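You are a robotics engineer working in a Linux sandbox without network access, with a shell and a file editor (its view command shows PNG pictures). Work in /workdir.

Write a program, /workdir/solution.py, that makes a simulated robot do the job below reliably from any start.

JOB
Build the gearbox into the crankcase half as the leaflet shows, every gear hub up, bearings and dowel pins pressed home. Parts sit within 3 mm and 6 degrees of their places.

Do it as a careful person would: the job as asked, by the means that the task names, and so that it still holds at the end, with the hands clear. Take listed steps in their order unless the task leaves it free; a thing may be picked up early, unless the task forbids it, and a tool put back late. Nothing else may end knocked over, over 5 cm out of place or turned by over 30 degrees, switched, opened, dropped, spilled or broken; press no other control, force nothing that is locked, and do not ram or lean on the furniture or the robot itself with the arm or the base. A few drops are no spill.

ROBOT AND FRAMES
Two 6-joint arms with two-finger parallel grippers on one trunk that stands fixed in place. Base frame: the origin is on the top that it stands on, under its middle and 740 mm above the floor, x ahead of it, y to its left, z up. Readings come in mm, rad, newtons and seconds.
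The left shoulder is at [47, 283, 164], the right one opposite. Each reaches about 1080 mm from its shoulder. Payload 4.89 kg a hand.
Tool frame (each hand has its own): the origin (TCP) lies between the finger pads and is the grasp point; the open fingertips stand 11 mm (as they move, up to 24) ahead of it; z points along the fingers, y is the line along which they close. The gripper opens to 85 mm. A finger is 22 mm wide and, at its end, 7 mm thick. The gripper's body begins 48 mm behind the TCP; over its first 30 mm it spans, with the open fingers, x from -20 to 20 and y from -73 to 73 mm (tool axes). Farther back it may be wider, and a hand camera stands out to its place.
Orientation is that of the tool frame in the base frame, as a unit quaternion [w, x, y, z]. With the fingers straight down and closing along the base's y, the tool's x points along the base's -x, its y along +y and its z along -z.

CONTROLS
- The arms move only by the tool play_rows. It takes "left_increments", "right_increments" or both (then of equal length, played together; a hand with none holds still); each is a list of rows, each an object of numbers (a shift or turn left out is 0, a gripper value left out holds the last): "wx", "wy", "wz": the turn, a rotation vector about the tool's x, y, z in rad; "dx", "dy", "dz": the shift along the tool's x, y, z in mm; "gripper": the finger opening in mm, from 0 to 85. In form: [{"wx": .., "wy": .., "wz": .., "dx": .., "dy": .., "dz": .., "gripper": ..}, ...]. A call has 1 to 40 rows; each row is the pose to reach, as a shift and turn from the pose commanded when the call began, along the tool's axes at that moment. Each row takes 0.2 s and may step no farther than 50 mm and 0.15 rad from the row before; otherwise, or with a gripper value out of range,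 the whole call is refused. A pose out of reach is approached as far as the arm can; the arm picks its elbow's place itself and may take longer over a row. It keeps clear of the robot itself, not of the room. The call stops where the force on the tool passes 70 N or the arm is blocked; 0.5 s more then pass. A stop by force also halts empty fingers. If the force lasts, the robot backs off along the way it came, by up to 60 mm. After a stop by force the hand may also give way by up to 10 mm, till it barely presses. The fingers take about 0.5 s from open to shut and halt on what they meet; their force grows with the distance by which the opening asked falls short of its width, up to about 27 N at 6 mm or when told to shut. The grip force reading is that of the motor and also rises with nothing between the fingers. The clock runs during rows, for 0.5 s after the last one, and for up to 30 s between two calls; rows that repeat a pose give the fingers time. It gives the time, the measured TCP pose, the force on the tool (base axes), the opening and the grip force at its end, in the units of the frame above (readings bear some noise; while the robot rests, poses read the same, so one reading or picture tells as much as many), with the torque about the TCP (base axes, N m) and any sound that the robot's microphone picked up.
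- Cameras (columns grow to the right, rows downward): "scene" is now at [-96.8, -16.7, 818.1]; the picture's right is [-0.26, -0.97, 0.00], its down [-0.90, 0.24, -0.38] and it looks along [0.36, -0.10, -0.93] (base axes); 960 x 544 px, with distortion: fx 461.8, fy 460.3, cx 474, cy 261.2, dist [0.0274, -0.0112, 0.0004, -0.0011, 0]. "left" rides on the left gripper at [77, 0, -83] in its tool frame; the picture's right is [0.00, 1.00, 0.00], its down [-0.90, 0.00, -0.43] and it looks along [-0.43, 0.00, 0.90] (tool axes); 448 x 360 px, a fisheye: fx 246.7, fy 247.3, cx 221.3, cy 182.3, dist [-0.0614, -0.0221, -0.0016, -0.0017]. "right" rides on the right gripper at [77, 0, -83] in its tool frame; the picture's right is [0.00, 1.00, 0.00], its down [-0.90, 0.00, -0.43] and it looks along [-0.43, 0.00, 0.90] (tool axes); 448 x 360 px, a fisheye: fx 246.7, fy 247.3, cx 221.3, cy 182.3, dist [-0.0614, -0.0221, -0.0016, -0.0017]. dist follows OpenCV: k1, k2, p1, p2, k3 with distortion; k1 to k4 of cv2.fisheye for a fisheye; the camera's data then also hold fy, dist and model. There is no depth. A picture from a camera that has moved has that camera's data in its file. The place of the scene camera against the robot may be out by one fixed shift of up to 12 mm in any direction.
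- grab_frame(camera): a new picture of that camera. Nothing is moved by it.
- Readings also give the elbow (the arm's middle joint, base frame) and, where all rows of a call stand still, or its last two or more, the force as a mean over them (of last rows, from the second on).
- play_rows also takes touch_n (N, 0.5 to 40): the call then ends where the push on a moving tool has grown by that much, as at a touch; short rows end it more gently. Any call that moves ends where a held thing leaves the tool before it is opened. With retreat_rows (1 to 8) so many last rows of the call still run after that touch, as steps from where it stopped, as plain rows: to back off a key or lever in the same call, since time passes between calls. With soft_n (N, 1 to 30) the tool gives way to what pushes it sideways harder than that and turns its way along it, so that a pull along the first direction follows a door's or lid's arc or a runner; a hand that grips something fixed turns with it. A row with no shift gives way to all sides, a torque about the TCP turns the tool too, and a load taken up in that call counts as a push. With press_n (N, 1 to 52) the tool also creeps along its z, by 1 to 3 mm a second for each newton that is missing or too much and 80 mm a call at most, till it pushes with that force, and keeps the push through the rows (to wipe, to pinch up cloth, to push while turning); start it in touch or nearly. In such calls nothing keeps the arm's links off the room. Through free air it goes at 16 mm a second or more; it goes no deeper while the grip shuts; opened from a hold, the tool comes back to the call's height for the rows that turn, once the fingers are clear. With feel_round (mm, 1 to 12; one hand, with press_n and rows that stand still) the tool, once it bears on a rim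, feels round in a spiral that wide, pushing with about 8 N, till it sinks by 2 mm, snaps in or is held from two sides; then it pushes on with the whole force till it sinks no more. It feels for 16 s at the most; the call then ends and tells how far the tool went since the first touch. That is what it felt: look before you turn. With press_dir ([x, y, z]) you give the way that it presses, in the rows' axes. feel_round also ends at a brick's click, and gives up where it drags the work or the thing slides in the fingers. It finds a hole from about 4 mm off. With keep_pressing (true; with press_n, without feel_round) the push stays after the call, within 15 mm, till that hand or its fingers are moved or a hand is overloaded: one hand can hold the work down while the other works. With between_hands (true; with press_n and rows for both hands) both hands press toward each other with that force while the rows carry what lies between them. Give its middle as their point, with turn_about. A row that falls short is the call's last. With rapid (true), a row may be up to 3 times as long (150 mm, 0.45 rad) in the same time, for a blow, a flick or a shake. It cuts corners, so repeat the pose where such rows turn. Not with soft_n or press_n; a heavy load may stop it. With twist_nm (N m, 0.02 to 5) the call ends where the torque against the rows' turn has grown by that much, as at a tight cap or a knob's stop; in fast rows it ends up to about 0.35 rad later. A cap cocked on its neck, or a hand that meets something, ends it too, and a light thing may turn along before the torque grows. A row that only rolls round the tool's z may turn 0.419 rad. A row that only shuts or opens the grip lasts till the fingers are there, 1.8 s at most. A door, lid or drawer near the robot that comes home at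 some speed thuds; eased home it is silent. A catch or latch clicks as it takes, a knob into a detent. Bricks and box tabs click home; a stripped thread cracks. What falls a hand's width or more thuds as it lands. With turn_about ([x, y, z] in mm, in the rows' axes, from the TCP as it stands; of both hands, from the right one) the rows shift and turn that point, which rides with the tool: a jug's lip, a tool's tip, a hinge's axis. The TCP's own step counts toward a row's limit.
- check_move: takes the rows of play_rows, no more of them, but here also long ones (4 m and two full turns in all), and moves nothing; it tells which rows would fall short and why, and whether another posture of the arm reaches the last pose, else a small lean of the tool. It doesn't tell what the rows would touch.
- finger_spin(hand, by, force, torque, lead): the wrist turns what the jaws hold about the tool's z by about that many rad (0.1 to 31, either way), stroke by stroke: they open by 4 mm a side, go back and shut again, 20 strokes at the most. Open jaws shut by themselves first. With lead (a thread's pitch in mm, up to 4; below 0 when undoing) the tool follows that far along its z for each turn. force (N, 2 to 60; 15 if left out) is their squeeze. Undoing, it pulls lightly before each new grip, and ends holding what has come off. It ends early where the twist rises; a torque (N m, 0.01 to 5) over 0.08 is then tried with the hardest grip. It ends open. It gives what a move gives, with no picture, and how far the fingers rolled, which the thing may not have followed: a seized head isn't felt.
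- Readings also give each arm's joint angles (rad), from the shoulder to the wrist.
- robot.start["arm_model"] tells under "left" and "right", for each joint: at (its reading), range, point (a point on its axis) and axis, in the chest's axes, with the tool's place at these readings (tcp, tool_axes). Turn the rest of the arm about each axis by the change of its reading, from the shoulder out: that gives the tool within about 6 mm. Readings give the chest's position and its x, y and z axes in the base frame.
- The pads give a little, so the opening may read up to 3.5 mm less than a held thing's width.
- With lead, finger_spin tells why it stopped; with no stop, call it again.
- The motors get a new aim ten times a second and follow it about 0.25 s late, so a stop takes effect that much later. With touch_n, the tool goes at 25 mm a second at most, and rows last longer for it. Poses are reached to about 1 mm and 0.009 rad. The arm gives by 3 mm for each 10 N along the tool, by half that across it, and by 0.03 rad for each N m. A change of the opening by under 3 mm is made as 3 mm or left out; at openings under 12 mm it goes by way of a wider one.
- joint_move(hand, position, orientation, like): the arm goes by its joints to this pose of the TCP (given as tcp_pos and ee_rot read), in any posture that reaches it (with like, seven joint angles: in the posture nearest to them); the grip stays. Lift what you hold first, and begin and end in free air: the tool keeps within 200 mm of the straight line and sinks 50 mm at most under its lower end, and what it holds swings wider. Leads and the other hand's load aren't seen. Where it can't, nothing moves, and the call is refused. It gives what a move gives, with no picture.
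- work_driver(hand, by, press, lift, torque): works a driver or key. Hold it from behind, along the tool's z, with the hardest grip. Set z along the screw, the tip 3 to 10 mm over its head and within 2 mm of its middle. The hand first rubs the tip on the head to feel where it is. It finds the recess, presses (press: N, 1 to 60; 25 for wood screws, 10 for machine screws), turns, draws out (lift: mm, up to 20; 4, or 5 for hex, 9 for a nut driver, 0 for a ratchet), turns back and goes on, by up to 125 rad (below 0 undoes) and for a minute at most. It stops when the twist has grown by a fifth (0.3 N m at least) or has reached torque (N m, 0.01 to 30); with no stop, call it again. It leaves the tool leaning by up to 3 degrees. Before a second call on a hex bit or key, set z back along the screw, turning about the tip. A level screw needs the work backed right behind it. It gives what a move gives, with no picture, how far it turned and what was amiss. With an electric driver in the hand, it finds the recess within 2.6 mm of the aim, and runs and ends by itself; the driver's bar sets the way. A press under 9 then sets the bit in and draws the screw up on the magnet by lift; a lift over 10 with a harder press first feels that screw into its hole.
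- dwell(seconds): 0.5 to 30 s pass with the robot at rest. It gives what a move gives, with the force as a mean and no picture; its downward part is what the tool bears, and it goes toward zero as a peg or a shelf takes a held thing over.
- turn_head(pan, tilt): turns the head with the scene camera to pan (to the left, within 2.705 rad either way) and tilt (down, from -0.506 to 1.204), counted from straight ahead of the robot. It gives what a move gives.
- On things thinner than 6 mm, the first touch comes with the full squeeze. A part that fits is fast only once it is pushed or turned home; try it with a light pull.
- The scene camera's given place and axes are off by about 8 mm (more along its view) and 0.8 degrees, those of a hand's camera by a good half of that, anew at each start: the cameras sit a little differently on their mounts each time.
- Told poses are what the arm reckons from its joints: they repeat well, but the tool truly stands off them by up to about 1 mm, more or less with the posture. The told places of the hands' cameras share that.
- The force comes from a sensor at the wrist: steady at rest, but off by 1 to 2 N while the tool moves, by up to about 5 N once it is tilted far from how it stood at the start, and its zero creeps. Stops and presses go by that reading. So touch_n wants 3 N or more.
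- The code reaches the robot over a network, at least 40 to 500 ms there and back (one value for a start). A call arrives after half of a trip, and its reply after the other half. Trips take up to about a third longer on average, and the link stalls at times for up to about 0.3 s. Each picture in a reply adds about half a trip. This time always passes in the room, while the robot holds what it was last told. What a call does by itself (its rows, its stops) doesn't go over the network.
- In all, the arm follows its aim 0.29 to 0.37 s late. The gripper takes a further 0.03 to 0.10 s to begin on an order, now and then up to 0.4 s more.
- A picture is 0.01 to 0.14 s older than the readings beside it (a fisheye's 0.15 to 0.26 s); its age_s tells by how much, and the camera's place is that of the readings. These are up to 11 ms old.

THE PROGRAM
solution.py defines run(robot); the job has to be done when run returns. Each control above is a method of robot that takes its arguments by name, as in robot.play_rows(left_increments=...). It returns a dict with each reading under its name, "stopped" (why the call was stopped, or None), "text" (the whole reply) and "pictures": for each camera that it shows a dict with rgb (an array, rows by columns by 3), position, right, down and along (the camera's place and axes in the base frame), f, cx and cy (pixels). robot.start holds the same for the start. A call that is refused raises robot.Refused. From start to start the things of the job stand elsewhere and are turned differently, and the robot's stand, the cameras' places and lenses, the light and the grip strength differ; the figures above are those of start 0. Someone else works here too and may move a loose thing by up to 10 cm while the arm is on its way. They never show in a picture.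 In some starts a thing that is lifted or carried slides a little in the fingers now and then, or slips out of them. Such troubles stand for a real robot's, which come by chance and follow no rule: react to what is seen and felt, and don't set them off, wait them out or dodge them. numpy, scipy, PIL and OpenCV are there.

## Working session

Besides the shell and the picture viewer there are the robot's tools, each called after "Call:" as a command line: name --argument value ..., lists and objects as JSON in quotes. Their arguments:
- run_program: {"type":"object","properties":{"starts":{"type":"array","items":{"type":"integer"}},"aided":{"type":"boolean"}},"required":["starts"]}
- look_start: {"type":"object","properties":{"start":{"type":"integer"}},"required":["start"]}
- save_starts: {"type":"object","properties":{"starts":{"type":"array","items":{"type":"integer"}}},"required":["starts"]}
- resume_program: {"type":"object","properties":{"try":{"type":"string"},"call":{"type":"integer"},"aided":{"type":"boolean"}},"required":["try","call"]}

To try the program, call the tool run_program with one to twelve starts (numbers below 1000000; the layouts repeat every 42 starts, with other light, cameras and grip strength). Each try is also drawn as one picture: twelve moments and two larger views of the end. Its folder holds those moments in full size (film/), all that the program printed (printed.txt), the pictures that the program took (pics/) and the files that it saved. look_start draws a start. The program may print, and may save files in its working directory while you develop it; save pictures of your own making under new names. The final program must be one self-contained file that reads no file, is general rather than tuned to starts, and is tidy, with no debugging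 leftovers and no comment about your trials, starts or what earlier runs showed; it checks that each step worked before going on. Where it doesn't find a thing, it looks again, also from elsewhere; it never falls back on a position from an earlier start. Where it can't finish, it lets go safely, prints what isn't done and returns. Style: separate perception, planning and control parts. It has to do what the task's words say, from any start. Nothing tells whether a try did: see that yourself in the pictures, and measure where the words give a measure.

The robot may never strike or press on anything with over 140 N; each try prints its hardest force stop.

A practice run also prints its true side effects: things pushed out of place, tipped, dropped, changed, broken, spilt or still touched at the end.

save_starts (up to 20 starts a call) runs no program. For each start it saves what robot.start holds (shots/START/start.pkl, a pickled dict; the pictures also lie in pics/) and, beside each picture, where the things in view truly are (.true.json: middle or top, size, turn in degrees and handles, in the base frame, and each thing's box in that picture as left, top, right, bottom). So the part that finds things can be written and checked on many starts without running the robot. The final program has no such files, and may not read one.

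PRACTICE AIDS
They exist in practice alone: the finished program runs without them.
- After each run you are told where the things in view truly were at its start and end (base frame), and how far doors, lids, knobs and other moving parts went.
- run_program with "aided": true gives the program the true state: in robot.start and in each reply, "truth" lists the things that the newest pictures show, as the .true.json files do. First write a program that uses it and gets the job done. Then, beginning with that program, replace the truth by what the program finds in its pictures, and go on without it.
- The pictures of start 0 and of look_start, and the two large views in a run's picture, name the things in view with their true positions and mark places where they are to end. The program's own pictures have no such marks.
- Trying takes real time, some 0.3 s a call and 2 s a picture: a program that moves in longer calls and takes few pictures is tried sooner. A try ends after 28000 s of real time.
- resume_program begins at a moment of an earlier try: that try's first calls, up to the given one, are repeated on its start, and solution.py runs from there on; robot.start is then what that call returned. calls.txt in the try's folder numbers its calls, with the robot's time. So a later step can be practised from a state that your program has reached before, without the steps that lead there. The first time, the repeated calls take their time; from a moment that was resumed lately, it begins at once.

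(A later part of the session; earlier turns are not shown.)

```bash
cd /workdir && cat src/h_job.py
```

```text
# ======================================================================================
# The job
# ======================================================================================

class Job:
    """Ties seeing, planning and moving together, step by step of the leaflet."""

    def __init__(self, robot):
        self.robot = robot
        self.arms = {hand: Arm(robot, hand) for hand in HANDS}
        self.cases = {}         # the crankcase's pose as each arm reckons it
        self.resting = None     # the pose in which the held part lay on the table
        self.room = self.planner = None

    # ---- getting about

    def go_to(self, hand, posture, grip=None):
        """Bring an arm to a posture, by another route if it is blocked."""
        arm, idle = self.arms[hand], self.arms[other(hand)].posture
        if travel_between(arm.posture, posture) < 0.5:
            return grip is None or arm.set_grip(grip)
        for _ in range(3):
            route = self.planner.route(hand, arm.posture, posture, idle, max(arm.width, grip or 0), arm.held)
            with suppress(Blocked):
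                return arm.follow(route, grip)
            self.planner.shunned.append((hand, arm.blocked))
            if travel_between(arm.blocked, posture) < 30:
                break
        raise NoWay(f"the {hand} arm does not get there")

    def travel(self, hand, tool, grip=None, also=()):
        """Bring a hand to a pose, with the other arm parked where it lets it pass that and the further poses."""
        arm, idler = self.arms[hand], self.arms[other(hand)]
        for retreat in (False, True):
            if retreat:
                self.park(hand)
            for idle in self.planner.idle_postures(hand, [tool, *also], idler.posture, arm.held and arm.posture):
                with suppress(NoWay):
                    self.go_to(other(hand), idle)
                    return self.go_to(hand, posture_of(hand, tool), grip)
        raise NoWay(f"the {hand} arm has no way there")

    def withdraw(self, arm):
        """Rise till the hand is free."""
        lift, slant = self.planner.way_up(arm.hand, arm.aim, arm.width, arm.held)
        if lift > 1:
            with suppress(Blocked):
                arm.rise(lift, slant)

    def park(self, hand):
        swing = self.arms[hand].posture[0]
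        for posture in sorted(self.planner.parked[hand], key=lambda posture: abs(posture[0] - swing)):
            with suppress(NoWay):
                return self.go_to(hand, posture)

    # ---- looking

    def picture(self, camera):
        """A new picture with the robot's own parts marked out."""
        picture = Picture(self.robot.grab_frame(camera=camera)["pictures"][camera])
        if camera in HANDS:
            picture.correct(self.arms[camera].mount)
        margin = 8 if camera in HANDS else 22
        for hand, arm in self.arms.items():
            centres, radii = Body(hand, posture_of(hand, arm.pose)).balls(1, 7 if hand == camera else 13)
            picture.hide(centres, radii + margin)
            if hand == camera:
                picture.hide(*finger_balls(arm.pose, arm.width))
        centres, radii = mast_balls()
        picture.hide(centres, radii + margin - 8)
        return picture

    def overview(self):
        """A picture from the head, with the arms out of the way, lined up with the crankcase."""
        for hand in HANDS:
            self.park(hand)
        picture, case = self.picture("scene"), self.room.case
        score, seen = find_rim(picture, case.p, 40, [case.yaw], 1.0)
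        if score > RIM_MATCH:
            picture.pose = picture.pose.moved(case.p - seen.p)
        return picture

    def find_case(self):
        """Find the crankcase and the leaflet from the head, turning it as far as is needed."""
        for arm in self.arms.values():
            arm.follow(straight([arm.posture, FOLDED]))
        for camera, pan in (("scene", None), ("scene", 0.0), ("scene", 0.8), ("scene", -0.8), ("left", None), ("right", None)):
            if pan is not None:
                self.robot.turn_head(pan=pan, tilt=1.1)
            score, case = find_rim(self.picture(camera), (250, 50), (200, 480), np.arange(-21, 22, 3) * DEG, 2.0)
            if score > RIM_MATCH:
                break
        else:
            raise Trouble("the crankcase is not to be seen")
        self.room = Room(case)
        self.robot.turn_head(pan=float(np.arctan2(case.p[1], case.p[0] + 300)), tilt=1.15)
        self.planner = Planner(self.room)
        picture = self.overview()
        score, leaflet = find_leaflet(picture, self.room)
        if score > 0.35:
            self.room.leaflet_from_case, self.room.leaflet_half = case.inverse() @ leaflet, LEAFLET_HALF + 10

    def calibrate_hand(self, hand):
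        """Look at the crankcase from all round, to learn the hand camera's error. Returns the pictures."""
        pictures = []
        for count in (5, 4):
            for tool in self.planner.views_round(hand, self.room.case.apply(CASE_MIDDLE), count):
                with suppress(Trouble):
                    self.travel(hand, tool)
                    pictures.append(self.picture(hand))
            try:
                self.arms[hand].mount, self.cases[hand] = calibrate(pictures, self.room.case)
            except Trouble:
                continue
            self.room.case = self.cases[hand]
            self.planner.hands.append(hand)
            return [picture.correct(self.arms[hand].mount) for picture in pictures]
        return []

    def expected(self):
        """The kinds of all parts that should be lying on the table."""
        return [step.kind for step in LEAFLET if step not in self.room.built] + [BLOCK]

    def survey(self, pictures, kinds, near=None):
        """Look over the table till there is no doubt where parts of these kinds lie, or nothing is left to look at."""
        room = self.room
        grid = room.table_grid(20.0)
        points = grid.points()
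        promise = np.exp(-norm(points - (room.case.p if near is None else near)) / 250)     # of a look at each cell
        promise *= room.on_table(points) & (norm(points - room.case.p) > 90) & (room.leaflet_distance(points) > 0)
        for _ in range(20):
            room.loose = take_stock(pictures, room, self.expected())
            for picture in pictures:
                promise[open_table(picture, room, grid, 1.6)] *= 0.02
            targets = [part.middle for part in room.loose if part.kind in kinds and not part.sure and part.pixel > 1.2
                       and promise.flat[np.argmin(norm(points - part.middle))] > 0]
            if any(kinds.count(kind) > sum(part.kind is kind for part in room.loose) for kind in kinds):
                targets.append(points.reshape(-1, 3)[np.argmax(blur(promise, 3) * (promise > 0))])
            if not targets:
                return
            promise[norm((points - targets[0])[..., :2]) < 45] = 0
            pictures = self.look_at(at_height(targets[0], 0))

    def look_at(self, target):
        """A close picture of a spot on the table, as a list that is empty if no hand gets there."""
        postures = {hand: arm.posture for hand, arm in self.arms.items()}
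        for hand, tool in self.planner.views_of_table(target, postures)[:9:3]:
            with suppress(Trouble):
                self.travel(hand, tool, 85.0)
                return [self.picture(hand)]
        return []

    def prepare(self):
        self.find_case()
        pictures = []
        for hand in HANDS:
            pictures += self.calibrate_hand(hand)
            self.park(hand)
        if not self.planner.hands:
            raise Trouble("neither hand's camera gets a good view of the crankcase")
        self.survey(pictures + [self.overview()], [step.kind for step in LEAFLET])

    # ---- taking a part

    def home_in(self, arm, part, grasp, slant):
        """Come down over a part, looking at it and at its neighbours. Returns the grasp as the part truly lies."""
        room, kind = self.room, part.kind
        way = [hover(grasp, lift, slant) for lift in np.linspace(LOOK_LIFTS[0], 0, 5)]
        self.travel(arm.hand, way[0], opening_for(part), also=way)
        for lift, reach in zip(LOOK_LIFTS, (22.0, 8.0)):
            if lift < LOOK_LIFTS[0]:
                arm.line(hover(grasp, lift, slant), 15.0)
            picture = self.picture(arm.hand)
            found = recognise(picture, part, reach)
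            room.loose.remove(part)
            if found is None:
                room.loose = take_stock([picture], room, self.expected())
                raise Elsewhere(f"the {kind.name} is not where it was")
            turn = wrap(found.yaw - part.yaw) if kind.jaws or part.lying else 0.0
            alike = found.lying == part.lying and abs(turn) < 25 * DEG
            grasp = Pose(found.middle, rot(2, turn)) @ grasp.moved(-part.middle)
            part.pose, part.score, part.pixel = found.pose, found.score, found.pixel
            room.loose = take_stock([picture], room, self.expected(), [part])
            arm_gap, hand_gap = self.planner.grasp_gaps(arm.hand, part, grasp[None], slant)
            if not alike or arm_gap < -10 or hand_gap < 0.3:
                raise Elsewhere(f"the {kind.name} lies otherwise than thought")
        arm.settle(hover(grasp, LOOK_LIFTS[-1], slant))
        return grasp

    def take(self, part, move):
        """Pick a part up. Where the fingertips come close to its face or to the table, they feel for it first."""
        arm, kind = self.arms[move.hand], part.kind
        grasp, error = self.home_in(arm, part, move.grasp, move.slant), 0.0
        arm.tare()
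        arm.shift(grasp.p + 4 * UP - hover(grasp, LOOK_LIFTS[-1], move.slant).p, 5.0, touch_n=4)
        if arm.pose.p[2] > grasp.p[2] + 5.2:
            raise Trouble(f"the fingers met something beside the {kind.name}")
        if kind.taken_by_hub or kind is DOWEL and part.lying:
            gap = TABLE_GAP if kind is DOWEL else 0.3
            arm.shift(-8 * UP, 1.5, None if kind is DOWEL else kind.grip + 4, touch_n=3)
            error = arm.pose.p[2] + gap - grasp.p[2]
            arm.shift((gap + 0.1 + max(arm.push[2], 0) * GIVE[2]) * UP)
        else:
            arm.shift(-4 * UP, 1.5, touch_n=3)
        if arm.pose.p[2] > grasp.p[2] + 2.5:
            raise Trouble(f"the fingers met something beside the {kind.name}")
        arm.set_grip(0)
        self.room.loose.remove(part)
        askew = 10.0 if kind is DOWEL and part.lying and move.goal.R[2, 2] < 0.5 else 0.0   # no harm if only shifted
        if not -2.5 < arm.width - kind.grip < 2.5 + askew:
            arm.set_grip(min(max(opening_for(part), arm.width + 6), 85.0))
            raise Trouble(f"the grip on the {kind.name} is not right")
        arm.held = held_as(part, arm.pose.moved(-error * UP))
        self.resting = arm.pose.moved(-error * UP) @ arm.held.pose
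        with suppress(Blocked):
            arm.rise(CARRY_FLOOR, move.slant)

    def set_down(self, arm, goal):
        """Put the held part on the table at this pose."""
        tool, kind = goal @ arm.held.pose.inverse(), arm.held.kind
        self.travel(arm.hand, tool.moved(CARRY_FLOOR * UP), also=[tool])
        arm.tare()
        if arm.line(tool.moved(5 * UP), 5.0, touch_n=4):
            arm.shift(-7 * UP, 1.0, touch_n=3)
        arm.lean(0)
        arm.let_go(10)
        self.room.loose.append(Part(kind, goal, 0.7, 1.0))
        self.withdraw(arm)

    def put_back(self, arm):
        """Put the held part on a free spot, the way up that it was taken; failing that, straight down."""
        part = Part(arm.held.kind, self.resting)
        for spot in self.planner.open_spots(part) + [at_height(part.middle, 0)]:
            for goal in self.planner.set_downs(arm.hand, part, arm.held, self.resting, spot)[:2]:
                with suppress(NoWay, Blocked):
                    return self.set_down(arm, goal)
                self.withdraw(arm)
        arm.tare()
        arm.shift((arm.held.kind.radius - arm.pose.p[2]) * UP, 3.0, touch_n=3)
        arm.let_go(10)
        self.withdraw(arm)

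    # ---- fitting a part

    def carry_over(self, step, move):
        """Bring the held part over its place. One that goes into a hole is lined up there by a look at the rim."""
        arm, kind, case = self.arms[move.hand], step.kind, self.cases[move.hand]
        tool_at = lambda z: Pose(case.apply(at_height(step.place, z)), move.goal.R) @ arm.held.pose.inverse()
        self.travel(arm.hand, tool_at((RIM_Z if kind is DOWEL else SHAFT_TOP) + 12), also=[tool_at(move.goal.p[2])])
        arm.tare()
        if step.entry < SHAFT_TOP and not arm.line(tool_at(step.entry + 5), 5.0, touch_n=6):
            arm.shift(6 * UP)
        if not kind.bore:
            case = refit_case(self.picture(arm.hand), case)
            arm.settle(tool_at(arm.foot))
        arm.tare()

    def lower(self, step, arm, end):
        """Work the held part down from its entry till its foot is at this height, and let it go."""
        kind = step.kind
        through = {"gear": SHOULDER - 10, "dowel": step.entry - 4.5}.get(kind.family, step.entry - 7)
        if arm.foot > through and not arm.thread(through):
            raise Trouble(f"the {kind.name} does not go into its place")
        if kind.jaws:
            if not arm.swing_home(step.seat):
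                raise Trouble(f"the {kind.name}'s jaws do not pass the hub")
        elif not arm.sink(end - (end < step.seat + 1), 8, 5.0 if kind.family == "gear" else 2.0):
            arm.lean(12)
        arm.lean(0)
        arm.let_go(8)

    def reach_top(self, step, arm):
        """Set a hand's fingertips on top of a part in its place. Returns that arm."""
        width = 2 * step.kind.bore + (6 if step.pressed else 4) if step.kind.bore else 0.0
        for hand, tool in self.planner.presses(step, width, arm.hand, arm.aim)[:4]:
            if hand == arm.hand and norm(to_rotvec(arm.aim.R.T @ tool.R)) < 0.05:
                tool = Pose(at_height(arm.aim.p, tool.p[2]), arm.aim.R)
                arm.line(tool.moved(max(20, arm.aim.p[2] - tool.p[2]) * UP), 15.0)
                arm.set_grip(width)
            else:
                self.withdraw(arm)
                try:
                    self.travel(hand, tool.moved((self.room.safe_height(tool.p) + 4 - step.top) * UP), width, [tool])
                except NoWay:
                    continue
                arm = self.arms[hand]
                case = refit_case(self.picture(hand), self.cases[hand])
                tool = Pose(at_height(case.apply(at_height(step.place, 0)), tool.p[2]), tool.R)
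                arm.settle(Pose(at_height(tool.p, arm.pose.p[2]), tool.R))
            arm.tare()
            if arm.shift((tool.p[2] + 4 - arm.aim.p[2]) * UP, 5.0, touch_n=4):
                arm.shift(-11 * UP, 1.5, touch_n=4)
            return arm
        raise Trouble(f"no hand gets at the {step.kind.name}'s place")

    def is_home(self, step, arm):
        """Feel whether a part sits in its place, pressing it home if need be. Returns False if it is not there."""
        allowed = 1.0 if step.kind.jaws else 2.2
        for force in (42, 55, 55):
            arm = self.reach_top(step, arm)
            snaps, proud = arm.snaps, arm.tips - step.top
            if proud < -4.5:
                return False
            if step.pressed or proud > allowed and not step.kind.jaws:
                arm.press(force if step.pressed else 20)
                proud = arm.tips - step.top
            if (arm.snaps > snaps or proud < 0.4 and force > 42) if step.pressed else proud < allowed:
                return True
            if step.kind.jaws or step.kind.taken_by_hub:
                self.rework(step, arm, proud)
        raise Stuck(f"the {step.kind.name} does not go home")

    def rework(self, step, arm, proud):
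        """Take hold again of a gear or fork that stands proud on its shaft, and work it down once more."""
        kind = step.kind
        arm.shift(8 * UP, 5.0)
        arm.set_grip(kind.grip + 8)
        arm.tare()
        arm.shift((step.seat + proud + kind.grip_z + 1 - arm.tips) * UP, 2.0, touch_n=3)
        arm.set_grip(0)
        if abs(arm.width - kind.grip) > 2.5:
            return arm.set_grip(kind.grip + 8)
        arm.held = Part(kind, arm.pose.inverse() @ self.room.seat(step, step.seat + proud))
        arm.shift(2 * UP)
        arm.tare()
        try:
            self.lower(step, arm, max(step.seat, 37.0))
        except Trouble:
            arm.held = None
            arm.set_grip(kind.grip + 8)

    def fit(self, step, move):
        arm = self.arms[move.hand]
        try:
            self.carry_over(step, move)
            self.lower(step, arm, move.goal.p[2])
        except Slipped:
            if norm((arm.pose @ move.held.pose).p[:2] - move.goal.p[:2]) > 15:
                raise
            arm.set_grip(step.kind.grip + 8)
        if not self.is_home(step, arm):
            raise Slipped(f"the {step.kind.name} is not in its place")
        self.room.built.append(step)

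    # ---- the steps

    def choose(self, step, failed, near):
        """A part for this step and the best move with it that has not failed yet."""
        for looked in (False, True):
            if looked:
                self.survey([self.overview()], [step.kind], near)
            choices = [(part, self.planner.best_move(part, step, failed))
                       for part in self.room.loose if part.kind is step.kind]
            if any(move for _, move in choices):
                return min(choices, key=lambda choice: choice[1].cost if choice[1] else np.inf)
        found = any(part.kind is step.kind for part in self.room.loose)
        raise Trouble(f"the {step.kind.name} is {'out of reach' if found else 'not to be found'}")

    def clear_hands(self):
        """Get both hands up, and empty."""
        for arm in self.arms.values():
            self.withdraw(arm)
            if arm.held:
                self.put_back(arm)

    def do_step(self, step):
        failed, near, self.room.doubted = [], None, []
        for _ in range(12):
            part, move = self.choose(step, failed, near)
            near, self.planner.shunned = part.middle, []
            try:
                self.take(part, move)
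                if move.fits:
                    self.fit(step, move)
                    return self.clear_hands()
                self.set_down(self.arms[move.hand], move.goal)
            except Stuck:
                raise
            except Trouble as trouble:
                print(f"{trouble}; trying again")
                if isinstance(trouble, Slipped):
                    near = at_height(self.arms[move.hand].pose.p, 0)
                elif not isinstance(trouble, Elsewhere) or part not in self.room.loose:
                    failed.append(move)
                    self.room.doubted += [part] * (not part.sure)
                    self.room.loose = [each for each in self.room.loose if believed(self.room, each)]
                self.clear_hands()
        raise Trouble(f"the {step.kind.name} could not be fitted")

    def finish(self):
        """Leave the hands empty and clear of the work."""
        if self.planner:
            self.clear_hands()
            for hand in HANDS:
                self.park(hand)


def run(robot):
    job = Job(robot)
    try:
        job.prepare()
        for step in LEAFLET:
            job.do_step(step)
    except Trouble as trouble:
        print(f"Stopped: {trouble}.")
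    try:
        job.finish()
    except Trouble as trouble:
        print(f"The hands are not parked: {trouble}.")
    undone = [step.kind.name for step in LEAFLET if not job.room or step not in job.room.built]
    print("Not done: " + ", ".join(undone) if undone else "The gearbox is built.")
```

```bash
cd /workdir && cat src/a_base.py src/g_control.py
```

```text
"""Build the gearbox into the crankcase half, in the order of the leaflet.

Lengths are in mm and angles in rad, in the base frame unless noted.
The file has five parts: models, perception, planning, control and the job itself.
"""
from contextlib import suppress
from dataclasses import dataclass, replace
from functools import cached_property
from itertools import takewhile

import cv2
import numpy as np
from scipy.optimize import least_squares
from scipy.sparse.csgraph import dijkstra
from scipy.spatial.transform import Rotation

# ======================================================================================
# Models: geometry, the parts and the crankcase
# ======================================================================================

HANDS = ("left", "right")
UP = np.array([0.0, 0.0, 1.0])
DOWN = np.diag([-1.0, 1.0, -1.0])       # fingers down, camera toward -x
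DEG = np.pi / 180
TURNS = np.arange(0, 360, 10) * DEG


class Trouble(Exception):
    """A step did not work; the text says why."""


class Slipped(Trouble):
    """The held part has left the fingers."""


class Elsewhere(Trouble):
    """A part does not lie as the plan took it to."""


class Blocked(Trouble):
    """An arm did not get where it was sent."""


class NoWay(Trouble):
    """There is no route for an arm."""


class Stuck(Trouble):
    """A part is on its shaft or in its hole, but not home."""


def rot(axis, angle):
    """Rotation matrices about a coordinate axis, for any array of angles."""
    angle = np.asarray(angle, float)
    matrix = np.zeros(angle.shape + (3, 3))
    i, j = (axis + 1) % 3, (axis + 2) % 3
    matrix[..., axis, axis] = 1
    matrix[..., i, i] = matrix[..., j, j] = np.cos(angle)
    matrix[..., j, i] = np.sin(angle)
    matrix[..., i, j] = -np.sin(angle)
    return matrix


def to_rotvec(matrix):
    return Rotation.from_matrix(matrix).as_rotvec()


def from_rotvec(vector):
    return Rotation.from_rotvec(vector).as_matrix()


def norm(vector):
    return np.linalg.norm(vector, axis=-1)


def wrap(angle, period=2 * np.pi):
    return (angle + period / 2) % period - period / 2


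def heading(angle):
    """Level unit vectors at these angles."""
    angle = np.asarray(angle, float)
    return np.stack([np.cos(angle), np.sin(angle), 0 * angle], -1)


def at_height(point, z):
    return np.array([point[0], point[1], z], float)


def circle(radius, count=36):
    return radius * heading(np.arange(count) * 2 * np.pi / count)


@dataclass
class Pose:
    """A place and a turn; both may carry leading array dimensions."""
    p: np.ndarray
    R: np.ndarray

    def __matmul__(self, other):
        return Pose(self.p + (self.R @ other.p[..., None])[..., 0], self.R @ other.R)

    def __getitem__(self, index):
        return Pose(self.p[index], self.R[index])

    def inverse(self):
        back = np.swapaxes(self.R, -1, -2)
        return Pose(-(back @ self.p[..., None])[..., 0], back)

    def apply(self, points):
        return np.asarray(points, float) @ self.R.T + self.p

    def moved(self, shift):
        return Pose(self.p + shift, self.R)

    def toward(self, other, share):
        turn = from_rotvec(share * to_rotvec(self.R.T @ other.R))
        return Pose(self.p + share * (other.p - self.p), self.R @ turn)

    @property
    def yaw(self):
        return np.arctan2(self.R[..., 1, 0], self.R[..., 0, 0])


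def level_pose(x, y, yaw=0.0, z=0.0):
    return Pose(np.array([x, y, z], float), rot(2, yaw))


class Grid:
    """A level square raster: columns run along x and rows along y."""

    def __init__(self, middle, half, step, z=0.0):
        self.step, self.z = step, z
        counts = np.ceil(np.broadcast_to(half, 2) / step).astype(int)
        self.origin = np.asarray(middle, float)[:2] - counts * step
        self.shape = (2 * counts[1] + 1, 2 * counts[0] + 1)

    def points(self):
        rows, columns = np.indices(self.shape)
        return np.stack([self.origin[0] + columns * self.step, self.origin[1] + rows * self.step,
                         np.full(self.shape, self.z)], -1)

    def widened(self, cells):
        counts = np.array(self.shape[::-1]) // 2
        return Grid(self.place(*counts), (counts + cells - 0.5) * self.step, self.step, self.z)

    def place(self, column, row):
        return self.origin + np.array([column, row]) * self.step

    def paint(self, shapes, count):
        """Paint (label, outline) pairs one over the other. Returns a soft mask for each of the labels 1 to count."""
        fine = 3
        image = np.zeros((self.shape[0] * fine, self.shape[1] * fine), np.uint8)
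        for label, outline in shapes:
            cells = (outline[:, :2] - self.origin) / self.step * fine + (fine - 1) / 2
            cv2.fillPoly(image, [np.round(cells * 16).astype(np.int32)], label, shift=4)
        return [cv2.resize((image == label).astype(np.float32), self.shape[::-1], interpolation=cv2.INTER_AREA)
                for label in range(1, count + 1)]


# The crankcase's frame lies on the table between the shafts, x toward the drum's socket.
THIN, THICK, RAIL, SOCKET = (0.0, 26.25), (0.0, -26.25), (46.0, 0.0), (75.6, 0.0)
DOWEL_HOLES = ((0.0, 83.2), (0.0, -91.4))
BOLT_HOLES = ((-56.6, -12.92), (-48.52, 43.68), (44.89, 60.08), (92.66, 28.5),
              (100.96, -21.19), (56.76, -57.44), (-43.51, -66.45))
RIM_CIRCLES = ((0.0, 28.5, 51.2), (0.2, -27.7, 58.5), (75.7, 0.0, 33.2))
RIM_Z, RIM_WIDTH = 48.5, 5.3
SHAFT_TOP, SHOULDER, RAIL_TOP, SOCKET_TOP = 108.5, 94.0, 94.0, 35.0
CASE_MIDDLE = (22.0, -4.0, RIM_Z)
BASE_PLATE = ((-42, -110, -10), (70, 104, 16))


def rim_outline(inset=0.0):
    """The rim's outer edge in the crankcase's frame: the hull of three circles."""
    normals = circle(1.0, 72)[:, :2]
    circles = np.array(RIM_CIRCLES)
    chosen = circles[np.argmax(normals @ circles[:, :2].T + circles[:, 2], axis=1)]
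    return chosen[:, :2] + normals * (chosen[:, 2:] - inset)


@dataclass(frozen=True)
class Kind:
    """A sort of part. Its frame lies at its foot, z up its axis, x toward a fork's jaws."""
    name: str
    family: str
    colour: str
    slices: tuple       # (radius, from z, to z) of the round pieces
    bore: float         # radius of the hole along the axis
    grip: float         # width between the pads
    grip_z: float       # height of the fingertips over its foot when it is taken upright
    period: int = 0     # degrees of turn after which it looks the same; 0 if it is round
    jaws: float = 0.0   # inner radius of a fork's jaws

    @property
    def radius(self):
        return max(piece[0] for piece in self.slices)

    @property
    def height(self):
        return max(piece[2] for piece in self.slices)

    @property
    def taken_by_hub(self):
        return self.family == "gear" and self.grip_z >= self.slices[0][2]


FORK_REACH, FORK_BLADE = 53.0, 4.0


def gear(size, colour, diameter):
    hub, bore = (11.0, 7.7) if colour == "black" else (15.0, 10.2)
    # Fingertips that rest on the face keep a gear from tipping. One with no face to speak of is taken by its teeth.
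    grip, grip_z = (2 * hub, 10.0) if diameter > 2 * hub + 10 else (diameter - 2.5, 2.0)
    return Kind(f"{size} {colour} gear", "gear", colour, ((diameter / 2, 0, 10), (hub, 10, 17)), bore, grip, grip_z)


BLACK_GEARS = [gear(size, "black", diameter) for size, diameter in
               (("smallest", 27.5), ("small", 38.0), ("large", 47.0), ("largest", 55.0))]
SILVER_GEARS = [gear(size, "silver", diameter) for size, diameter in
                (("largest", 80.0), ("large", 69.5), ("small", 61.0), ("smallest", 52.5))]
WIDE_FORK = Kind("wide shift fork", "fork", "orange", ((8.7, 0, 16),), 5.3, 17.3, 5.5, 360, 15.9)
NARROW_FORK = Kind("narrow shift fork", "fork", "yellow", ((8.7, 0, 16),), 5.3, 17.3, 5.5, 360, 11.7)
DRUM = Kind("shift drum", "drum", "black", ((6, 0, 12), (16, 12, 64), (13.5, 64, 70)), 0.0, 32.0, 40.0, 60)
SMALL_BEARING = Kind("small ball bearing", "bearing", "orange", ((16, 0, 10),), 6.0, 32.0, 2.5)
LARGE_BEARING = Kind("large ball bearing", "bearing", "blue", ((20, 0, 12),), 8.5, 40.0, 2.5)
DOWEL = Kind("dowel pin", "dowel", "yellow", ((5, 0, 20),), 0.0, 10.0, 13.0)
BLOCK = Kind("wooden block", "block", "orange", ((22, 0, 14),), 6.0, 34.0, 4.0, 90)
KINDS = BLACK_GEARS + SILVER_GEARS + [WIDE_FORK, NARROW_FORK, DRUM, SMALL_BEARING, LARGE_BEARING, DOWEL, BLOCK]


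@dataclass(frozen=True)
class Step:
    """One part's place in the crankcase: heights are those of the part's foot."""
    kind: Kind
    place: tuple
    entry: float        # where it meets its shaft or hole
    seat: float         # where it is home
    toward: tuple = None  # the shaft that a fork's jaws go round

    @property
    def yaw(self):
        return np.arctan2(*np.subtract(self.toward, self.place)[::-1]) if self.toward else 0.0

    @property
    def top(self):
        return self.seat + self.kind.height

    @property
    def pressed(self):
        return self.kind.family in ("bearing", "dowel")


def gear_pair(level):
    return [Step(gears[level], shaft, SHAFT_TOP, 26.0 + 17 * level)
            for gears, shaft in ((BLACK_GEARS, THIN), (SILVER_GEARS, THICK))]


LEAFLET = (gear_pair(0) + gear_pair(1) + [Step(WIDE_FORK, RAIL, RAIL_TOP, 53.0, THICK)]
           + gear_pair(2) + [Step(NARROW_FORK, RAIL, RAIL_TOP, 70.0, THIN)] + gear_pair(3)
           + [Step(DRUM, SOCKET, SOCKET_TOP, 23.0),
              Step(SMALL_BEARING, THIN, SHAFT_TOP, 95.0), Step(LARGE_BEARING, THICK, SHAFT_TOP, 95.0)]
           + [Step(DOWEL, hole, RIM_Z, 40.0) for hole in DOWEL_HOLES])


@dataclass(eq=False)
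class Part:
    """A part as it was found."""
    kind: Kind
    pose: Pose
    score: float = 1.0  # how well it matched
    pixel: float = 0.0  # mm to a pixel where it was seen

    @property
    def lying(self):
        return abs(self.pose.R[2, 2]) < 0.5

    @property
    def shows_yaw(self):
        return self.lying or self.kind.period > 0

    @property
    def sure(self):
        """Whether it was seen well enough to leave no doubt."""
        least = {"gear": 0.68, "dowel": 0.68, "drum": 0.6}.get(self.kind.family, 0.45)
        return self.pixel < 2.0 and self.score > least

    @property
    def yaw(self):
        """Where a fork's jaws point, or the top of a lying part."""
        return np.arctan2(self.pose.R[1, 2], self.pose.R[0, 2]) if self.lying else self.pose.yaw

    @property
    def middle(self):
        return self.pose.apply([24.0 if self.kind.jaws else 0.0, 0.0, self.kind.height / 2])

    @property
    def span(self):
        """About how far it reaches from its middle."""
        return 36.0 if self.kind.jaws or self.kind is DRUM else self.kind.radius

    def columns(self):
        """Upright cylinders (x, y, radius, top) that enclose it."""
        kind = self.kind
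        if self.lying:
            count = int(kind.height / kind.radius) + 1
            along = np.linspace(0.6 * kind.radius, kind.height - 0.6 * kind.radius, count)
            return [(*self.pose.apply([0, 0, z])[:2], 1.2 * kind.radius, 2 * kind.radius) for z in along]
        x, y, z = self.pose.p
        found = [(x, y, radius, z + top) for radius, _, top in kind.slices]
        if kind.jaws:
            found += [(*self.pose.apply([along, 0, 0])[:2], radius, z + FORK_BLADE)
                      for along, radius in ((16, 8), (28, 8), (FORK_REACH - 2, kind.jaws + 5))]
        return found


def lying_pose(kind, middle, yaw):
    """A drum or dowel on its side, its axis pointing along yaw."""
    return Pose(at_height(middle, kind.radius) - heading(yaw) * kind.height / 2, rot(2, yaw) @ rot(1, np.pi / 2))


# ======================================================================================
# Control
# ======================================================================================

ROW_KEYS = ("dx", "dy", "dz", "wx", "wy", "wz")
GIVE = np.array([0.15, 0.15, 0.3])      # mm that the arm bends for each newton, along the tool's axes


def eased(count):
    """Shares of a way, row by row, that start and end gently."""
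    speeds = np.minimum(np.arange(1, count + 1), np.arange(count, 0, -1)).clip(0, 3)
    return np.cumsum(speeds) / speeds.sum()


class Arm:
    """One arm: its readings, the pose that it is aiming at, and its moves."""

    def __init__(self, robot, hand):
        self.robot, self.hand = robot, hand
        self.mount = np.zeros(6)        # its camera's error
        self.held = None                # the part in its fingers, in the tool's frame
        self.snaps = 0                  # how often a push fit was heard to go home
        self.blocked = None             # the posture in which it was last stopped on a route
        self.zero = np.zeros(3)
        self.read(robot.start)
        self.aim = self.pose

    def read(self, reply):
        w, x, y, z = reply[f"{self.hand}_ee_rot"]
        self.pose = Pose(np.array(reply[f"{self.hand}_tcp_pos"], float), Rotation.from_quat([x, y, z, w]).as_matrix())
        self.force = np.array(reply[f"{self.hand}_force"], float)
        self.width = reply[f"{self.hand}_width"]
        self.snaps += "snap" in str(reply.get("heard"))

    @property
    def posture(self):
        return posture_of(self.hand, self.aim)

    @property
    def push(self):
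        """The force on the tool since the last tare."""
        return self.force - self.zero

    def tare(self):
        self.zero = self.force

    # ---- moves

    def send(self, poses, grip, options):
        """One call with a row for each pose. Returns why it was stopped, if it was."""
        steps = [self.aim.inverse() @ pose for pose in poses]
        rows = [dict(zip(ROW_KEYS, map(float, np.r_[step.p, to_rotvec(step.R)]))) for step in steps]
        if grip is not None:
            rows[0]["gripper"] = float(grip)
        try:
            reply = self.robot.play_rows(**{f"{self.hand}_increments": rows}, **options)
        except self.robot.Refused as refusal:
            raise Trouble(f"a move of the {self.hand} arm was refused: {refusal}")
        self.read(reply)
        if any("out of reach" in key for key in reply):
            self.aim = self.pose
            raise Blocked(f"the {self.hand} arm fell short")
        return reply["stopped"]

    def play(self, poses, grip=None, **options):
        """Go through these poses, one a row. Returns False if a touch or anything else cut the way short."""
        poses, restarts = list(poses), 0
        while poses:
            count = next((k for k, pose in enumerate(poses[:40]) if norm(to_rotvec(self.aim.R.T @ pose.R)) > 2.8), 40)
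            batch = poses[:count]
            stopped = self.send(batch, grip, options)
            done, self.aim = self.where_stopped([self.aim] + batch) if stopped else (count, batch[-1])
            if self.held and self.width < self.held.kind.grip - 3:
                kind, self.held = self.held.kind, None
                raise Slipped(f"the {kind.name} has slipped out")
            poses = poses[done:]
            if stopped:
                # The robot also stops where the fingertips leave a thing that they only rested on.
                if "left the tool" not in stopped or restarts > 2:
                    return False
                poses, restarts = [self.aim.toward(poses[0], 0.5)] + poses, restarts + 1
        return True

    def where_stopped(self, way):
        """How many rows of a way were done, and the aim: on that way, as far beyond the tool as the arm has given."""
        place = self.pose.p - self.pose.R @ (self.pose.R.T @ self.push * GIVE)
        dense = [(row, a.toward(b, share)) for row, (a, b) in enumerate(zip(way, way[1:]))
                 for share in np.linspace(0, 1, 6)]
        row, nearest = min(dense, key=lambda each: norm(each[1].p - place)
                           + 100 * norm(to_rotvec(each[1].R.T @ self.pose.R)))
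        return row, nearest if norm(nearest.p - place) < 2.5 else Pose(place, self.pose.R)

    def line(self, goal, step=30.0, grip=None, **options):
        """Go straight to a pose, by at most so many mm a row."""
        length = max(norm(goal.p - self.aim.p), norm(to_rotvec(self.aim.R.T @ goal.R)) * step / 0.1)
        count = int(length / step) + 1
        shares = np.arange(1, count + 1) / count if step < 6 else eased(count + 2 * (length > 8))
        return self.play([self.aim.toward(goal, share) for share in shares], grip, **options)

    def shift(self, by, step=30.0, grip=None, **options):
        return self.line(self.aim.moved(by), step, grip, **options)

    def rise(self, lift, slant=0.0):
        self.play(hover(self.aim, share * lift, slant) for share in eased(int(lift / 20) + 3))

    def follow(self, legs, grip=None):
        """Go along a route, slowing between its legs. If it is stopped, it goes back a little and raises Blocked."""
        poses, pace = [self.aim], 0.7 if self.held else 1.0
        for leg in legs:
            tools = Body(self.hand, leg).tool
            turns = Rotation.from_matrix(np.swapaxes(tools.R[:-1], 1, 2) @ tools.R[1:]).magnitude()
            efforts = np.max([norm(np.diff(tools.p, axis=0)) / 46, turns / 0.14,
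                              np.abs(np.diff(joints_of(leg), axis=0)).max(1) / 0.2], axis=0)
            efforts = np.r_[0, np.cumsum(efforts + 1e-9)]
            rows = eased(int(efforts[-1] / pace) + 3) * efforts[-1]
            tools = Body(self.hand, np.stack([np.interp(rows, efforts, values) for values in leg.T], -1)).tool
            poses += [tools[row] for row in range(len(rows))]
        self.tare()
        with suppress(Blocked):
            if self.play(poses[1:], grip):
                self.aim = self.aim.toward(self.pose, 0.3)      # so that errors in the reckoned aim do not add up
                return
        self.blocked, row = self.posture, self.where_stopped(poses)[0]
        self.play(poses[row::-1][:3])
        raise Blocked(f"the {self.hand} arm was stopped on its way")

    def settle(self, goal):
        """Bring the measured pose to the goal."""
        for _ in range(2):
            miss = Pose(goal.p - self.pose.p, goal.R @ self.pose.R.T)
            if norm(miss.p) < 0.3 and norm(to_rotvec(miss.R)) < 0.008:
                break
            self.line(Pose(self.aim.p + miss.p, miss.R @ self.aim.R))

    def set_grip(self, width):
        self.play([self.aim] * 2, width)

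    def let_go(self, spare):
        self.held = None
        self.set_grip(min(self.width + spare, 85.0))

    # ---- work by touch

    @property
    def foot(self):
        """The height of the held part's foot."""
        return (self.pose @ self.held.pose).p[2]

    @property
    def tips(self):
        """The height of the upright hand's fingertips."""
        return self.pose.p[2] - fingertip(self.width)

    def sink(self, foot, limit, step=2.0):
        """Lower the held part to this height unless it takes more than limit newtons. True if it got there."""
        self.shift((foot - (self.aim @ self.held.pose).p[2]) * UP, step, touch_n=limit)
        return self.foot < foot + 1.5

    def lean(self, force):
        """Bear down with about this force."""
        self.shift((self.push[2] - force) * GIVE[2] * UP, 1.5)

    def yield_sideways(self, gain):
        self.shift(np.clip(self.push * [gain, gain, 0], -2, 2))

    def tap(self, spot):
        """Lift the held part over a spot and set it down lightly. Returns how far above the spot the tool stops."""
        way = [at_height(self.aim.p, spot[2] + 2.5)] + [spot + z * UP for z in np.arange(2.5, -4, -1.2)]
        self.play([Pose(point, self.aim.R) for point in way], touch_n=4)
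        return self.pose.p[2] - spot[2]

    def tap_round(self):
        """Tap in widening rings for a place where the held part sinks deeper, and stay at the deepest."""
        centre = at_height(self.aim.p, self.pose.p[2])
        for ring in (circle(1.4, 6), circle(2.8, 11)):
            rises = []
            for spot in centre + ring:
                rises.append(self.tap(spot))
                if rises[-1] < -0.5:
                    return
            if np.median(rises) > 0.9:
                break
        self.tap(centre)

    def thread(self, foot):
        """Work the held part down to this height, onto a shaft or into a hole. True if it got there."""
        blocked, tries = [], 0
        while tries < 6 and len(blocked) < 14:
            if self.sink(foot, 10 if tries < 3 else 15):
                if norm(self.push[:2]) > 2:
                    self.yield_sideways(0.17)
                return True
            self.lean(9 if tries < 3 else 14)
            tries = sum(abs(level - self.foot) < 0.6 for level in blocked) + 1
            blocked.append(self.foot)
            if tries % 3 and norm(self.push[:2]) > 1.3:
                self.yield_sideways(0.25)
            else:
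                self.tap_round()
        return False

    def swing_home(self, seat):
        """Lower a fork on its rail, and sweep its jaws to and fro on the hub till they slip past it."""
        start = self.aim.R
        self.sink(seat + 10, 8, 5.0)
        for angle in np.r_[0:2, 2:-3:-1, -3:5, 5:-7:-1]:
            if norm(self.push[:2]) > 2:
                self.yield_sideways(0.15)
            self.line(Pose(self.aim.p, rot(2, angle * DEG) @ start), 2.0)
            self.sink(seat, 6, 1.5)
            if self.foot < seat + 3:
                return True
            self.lean(4.0)
        return False

    def press(self, force):
        """Bear down on what lies under the fingertips, harder and harder."""
        for _ in range(6):
            if self.push[2] > force - 4:
                break
            self.lean(force)
```

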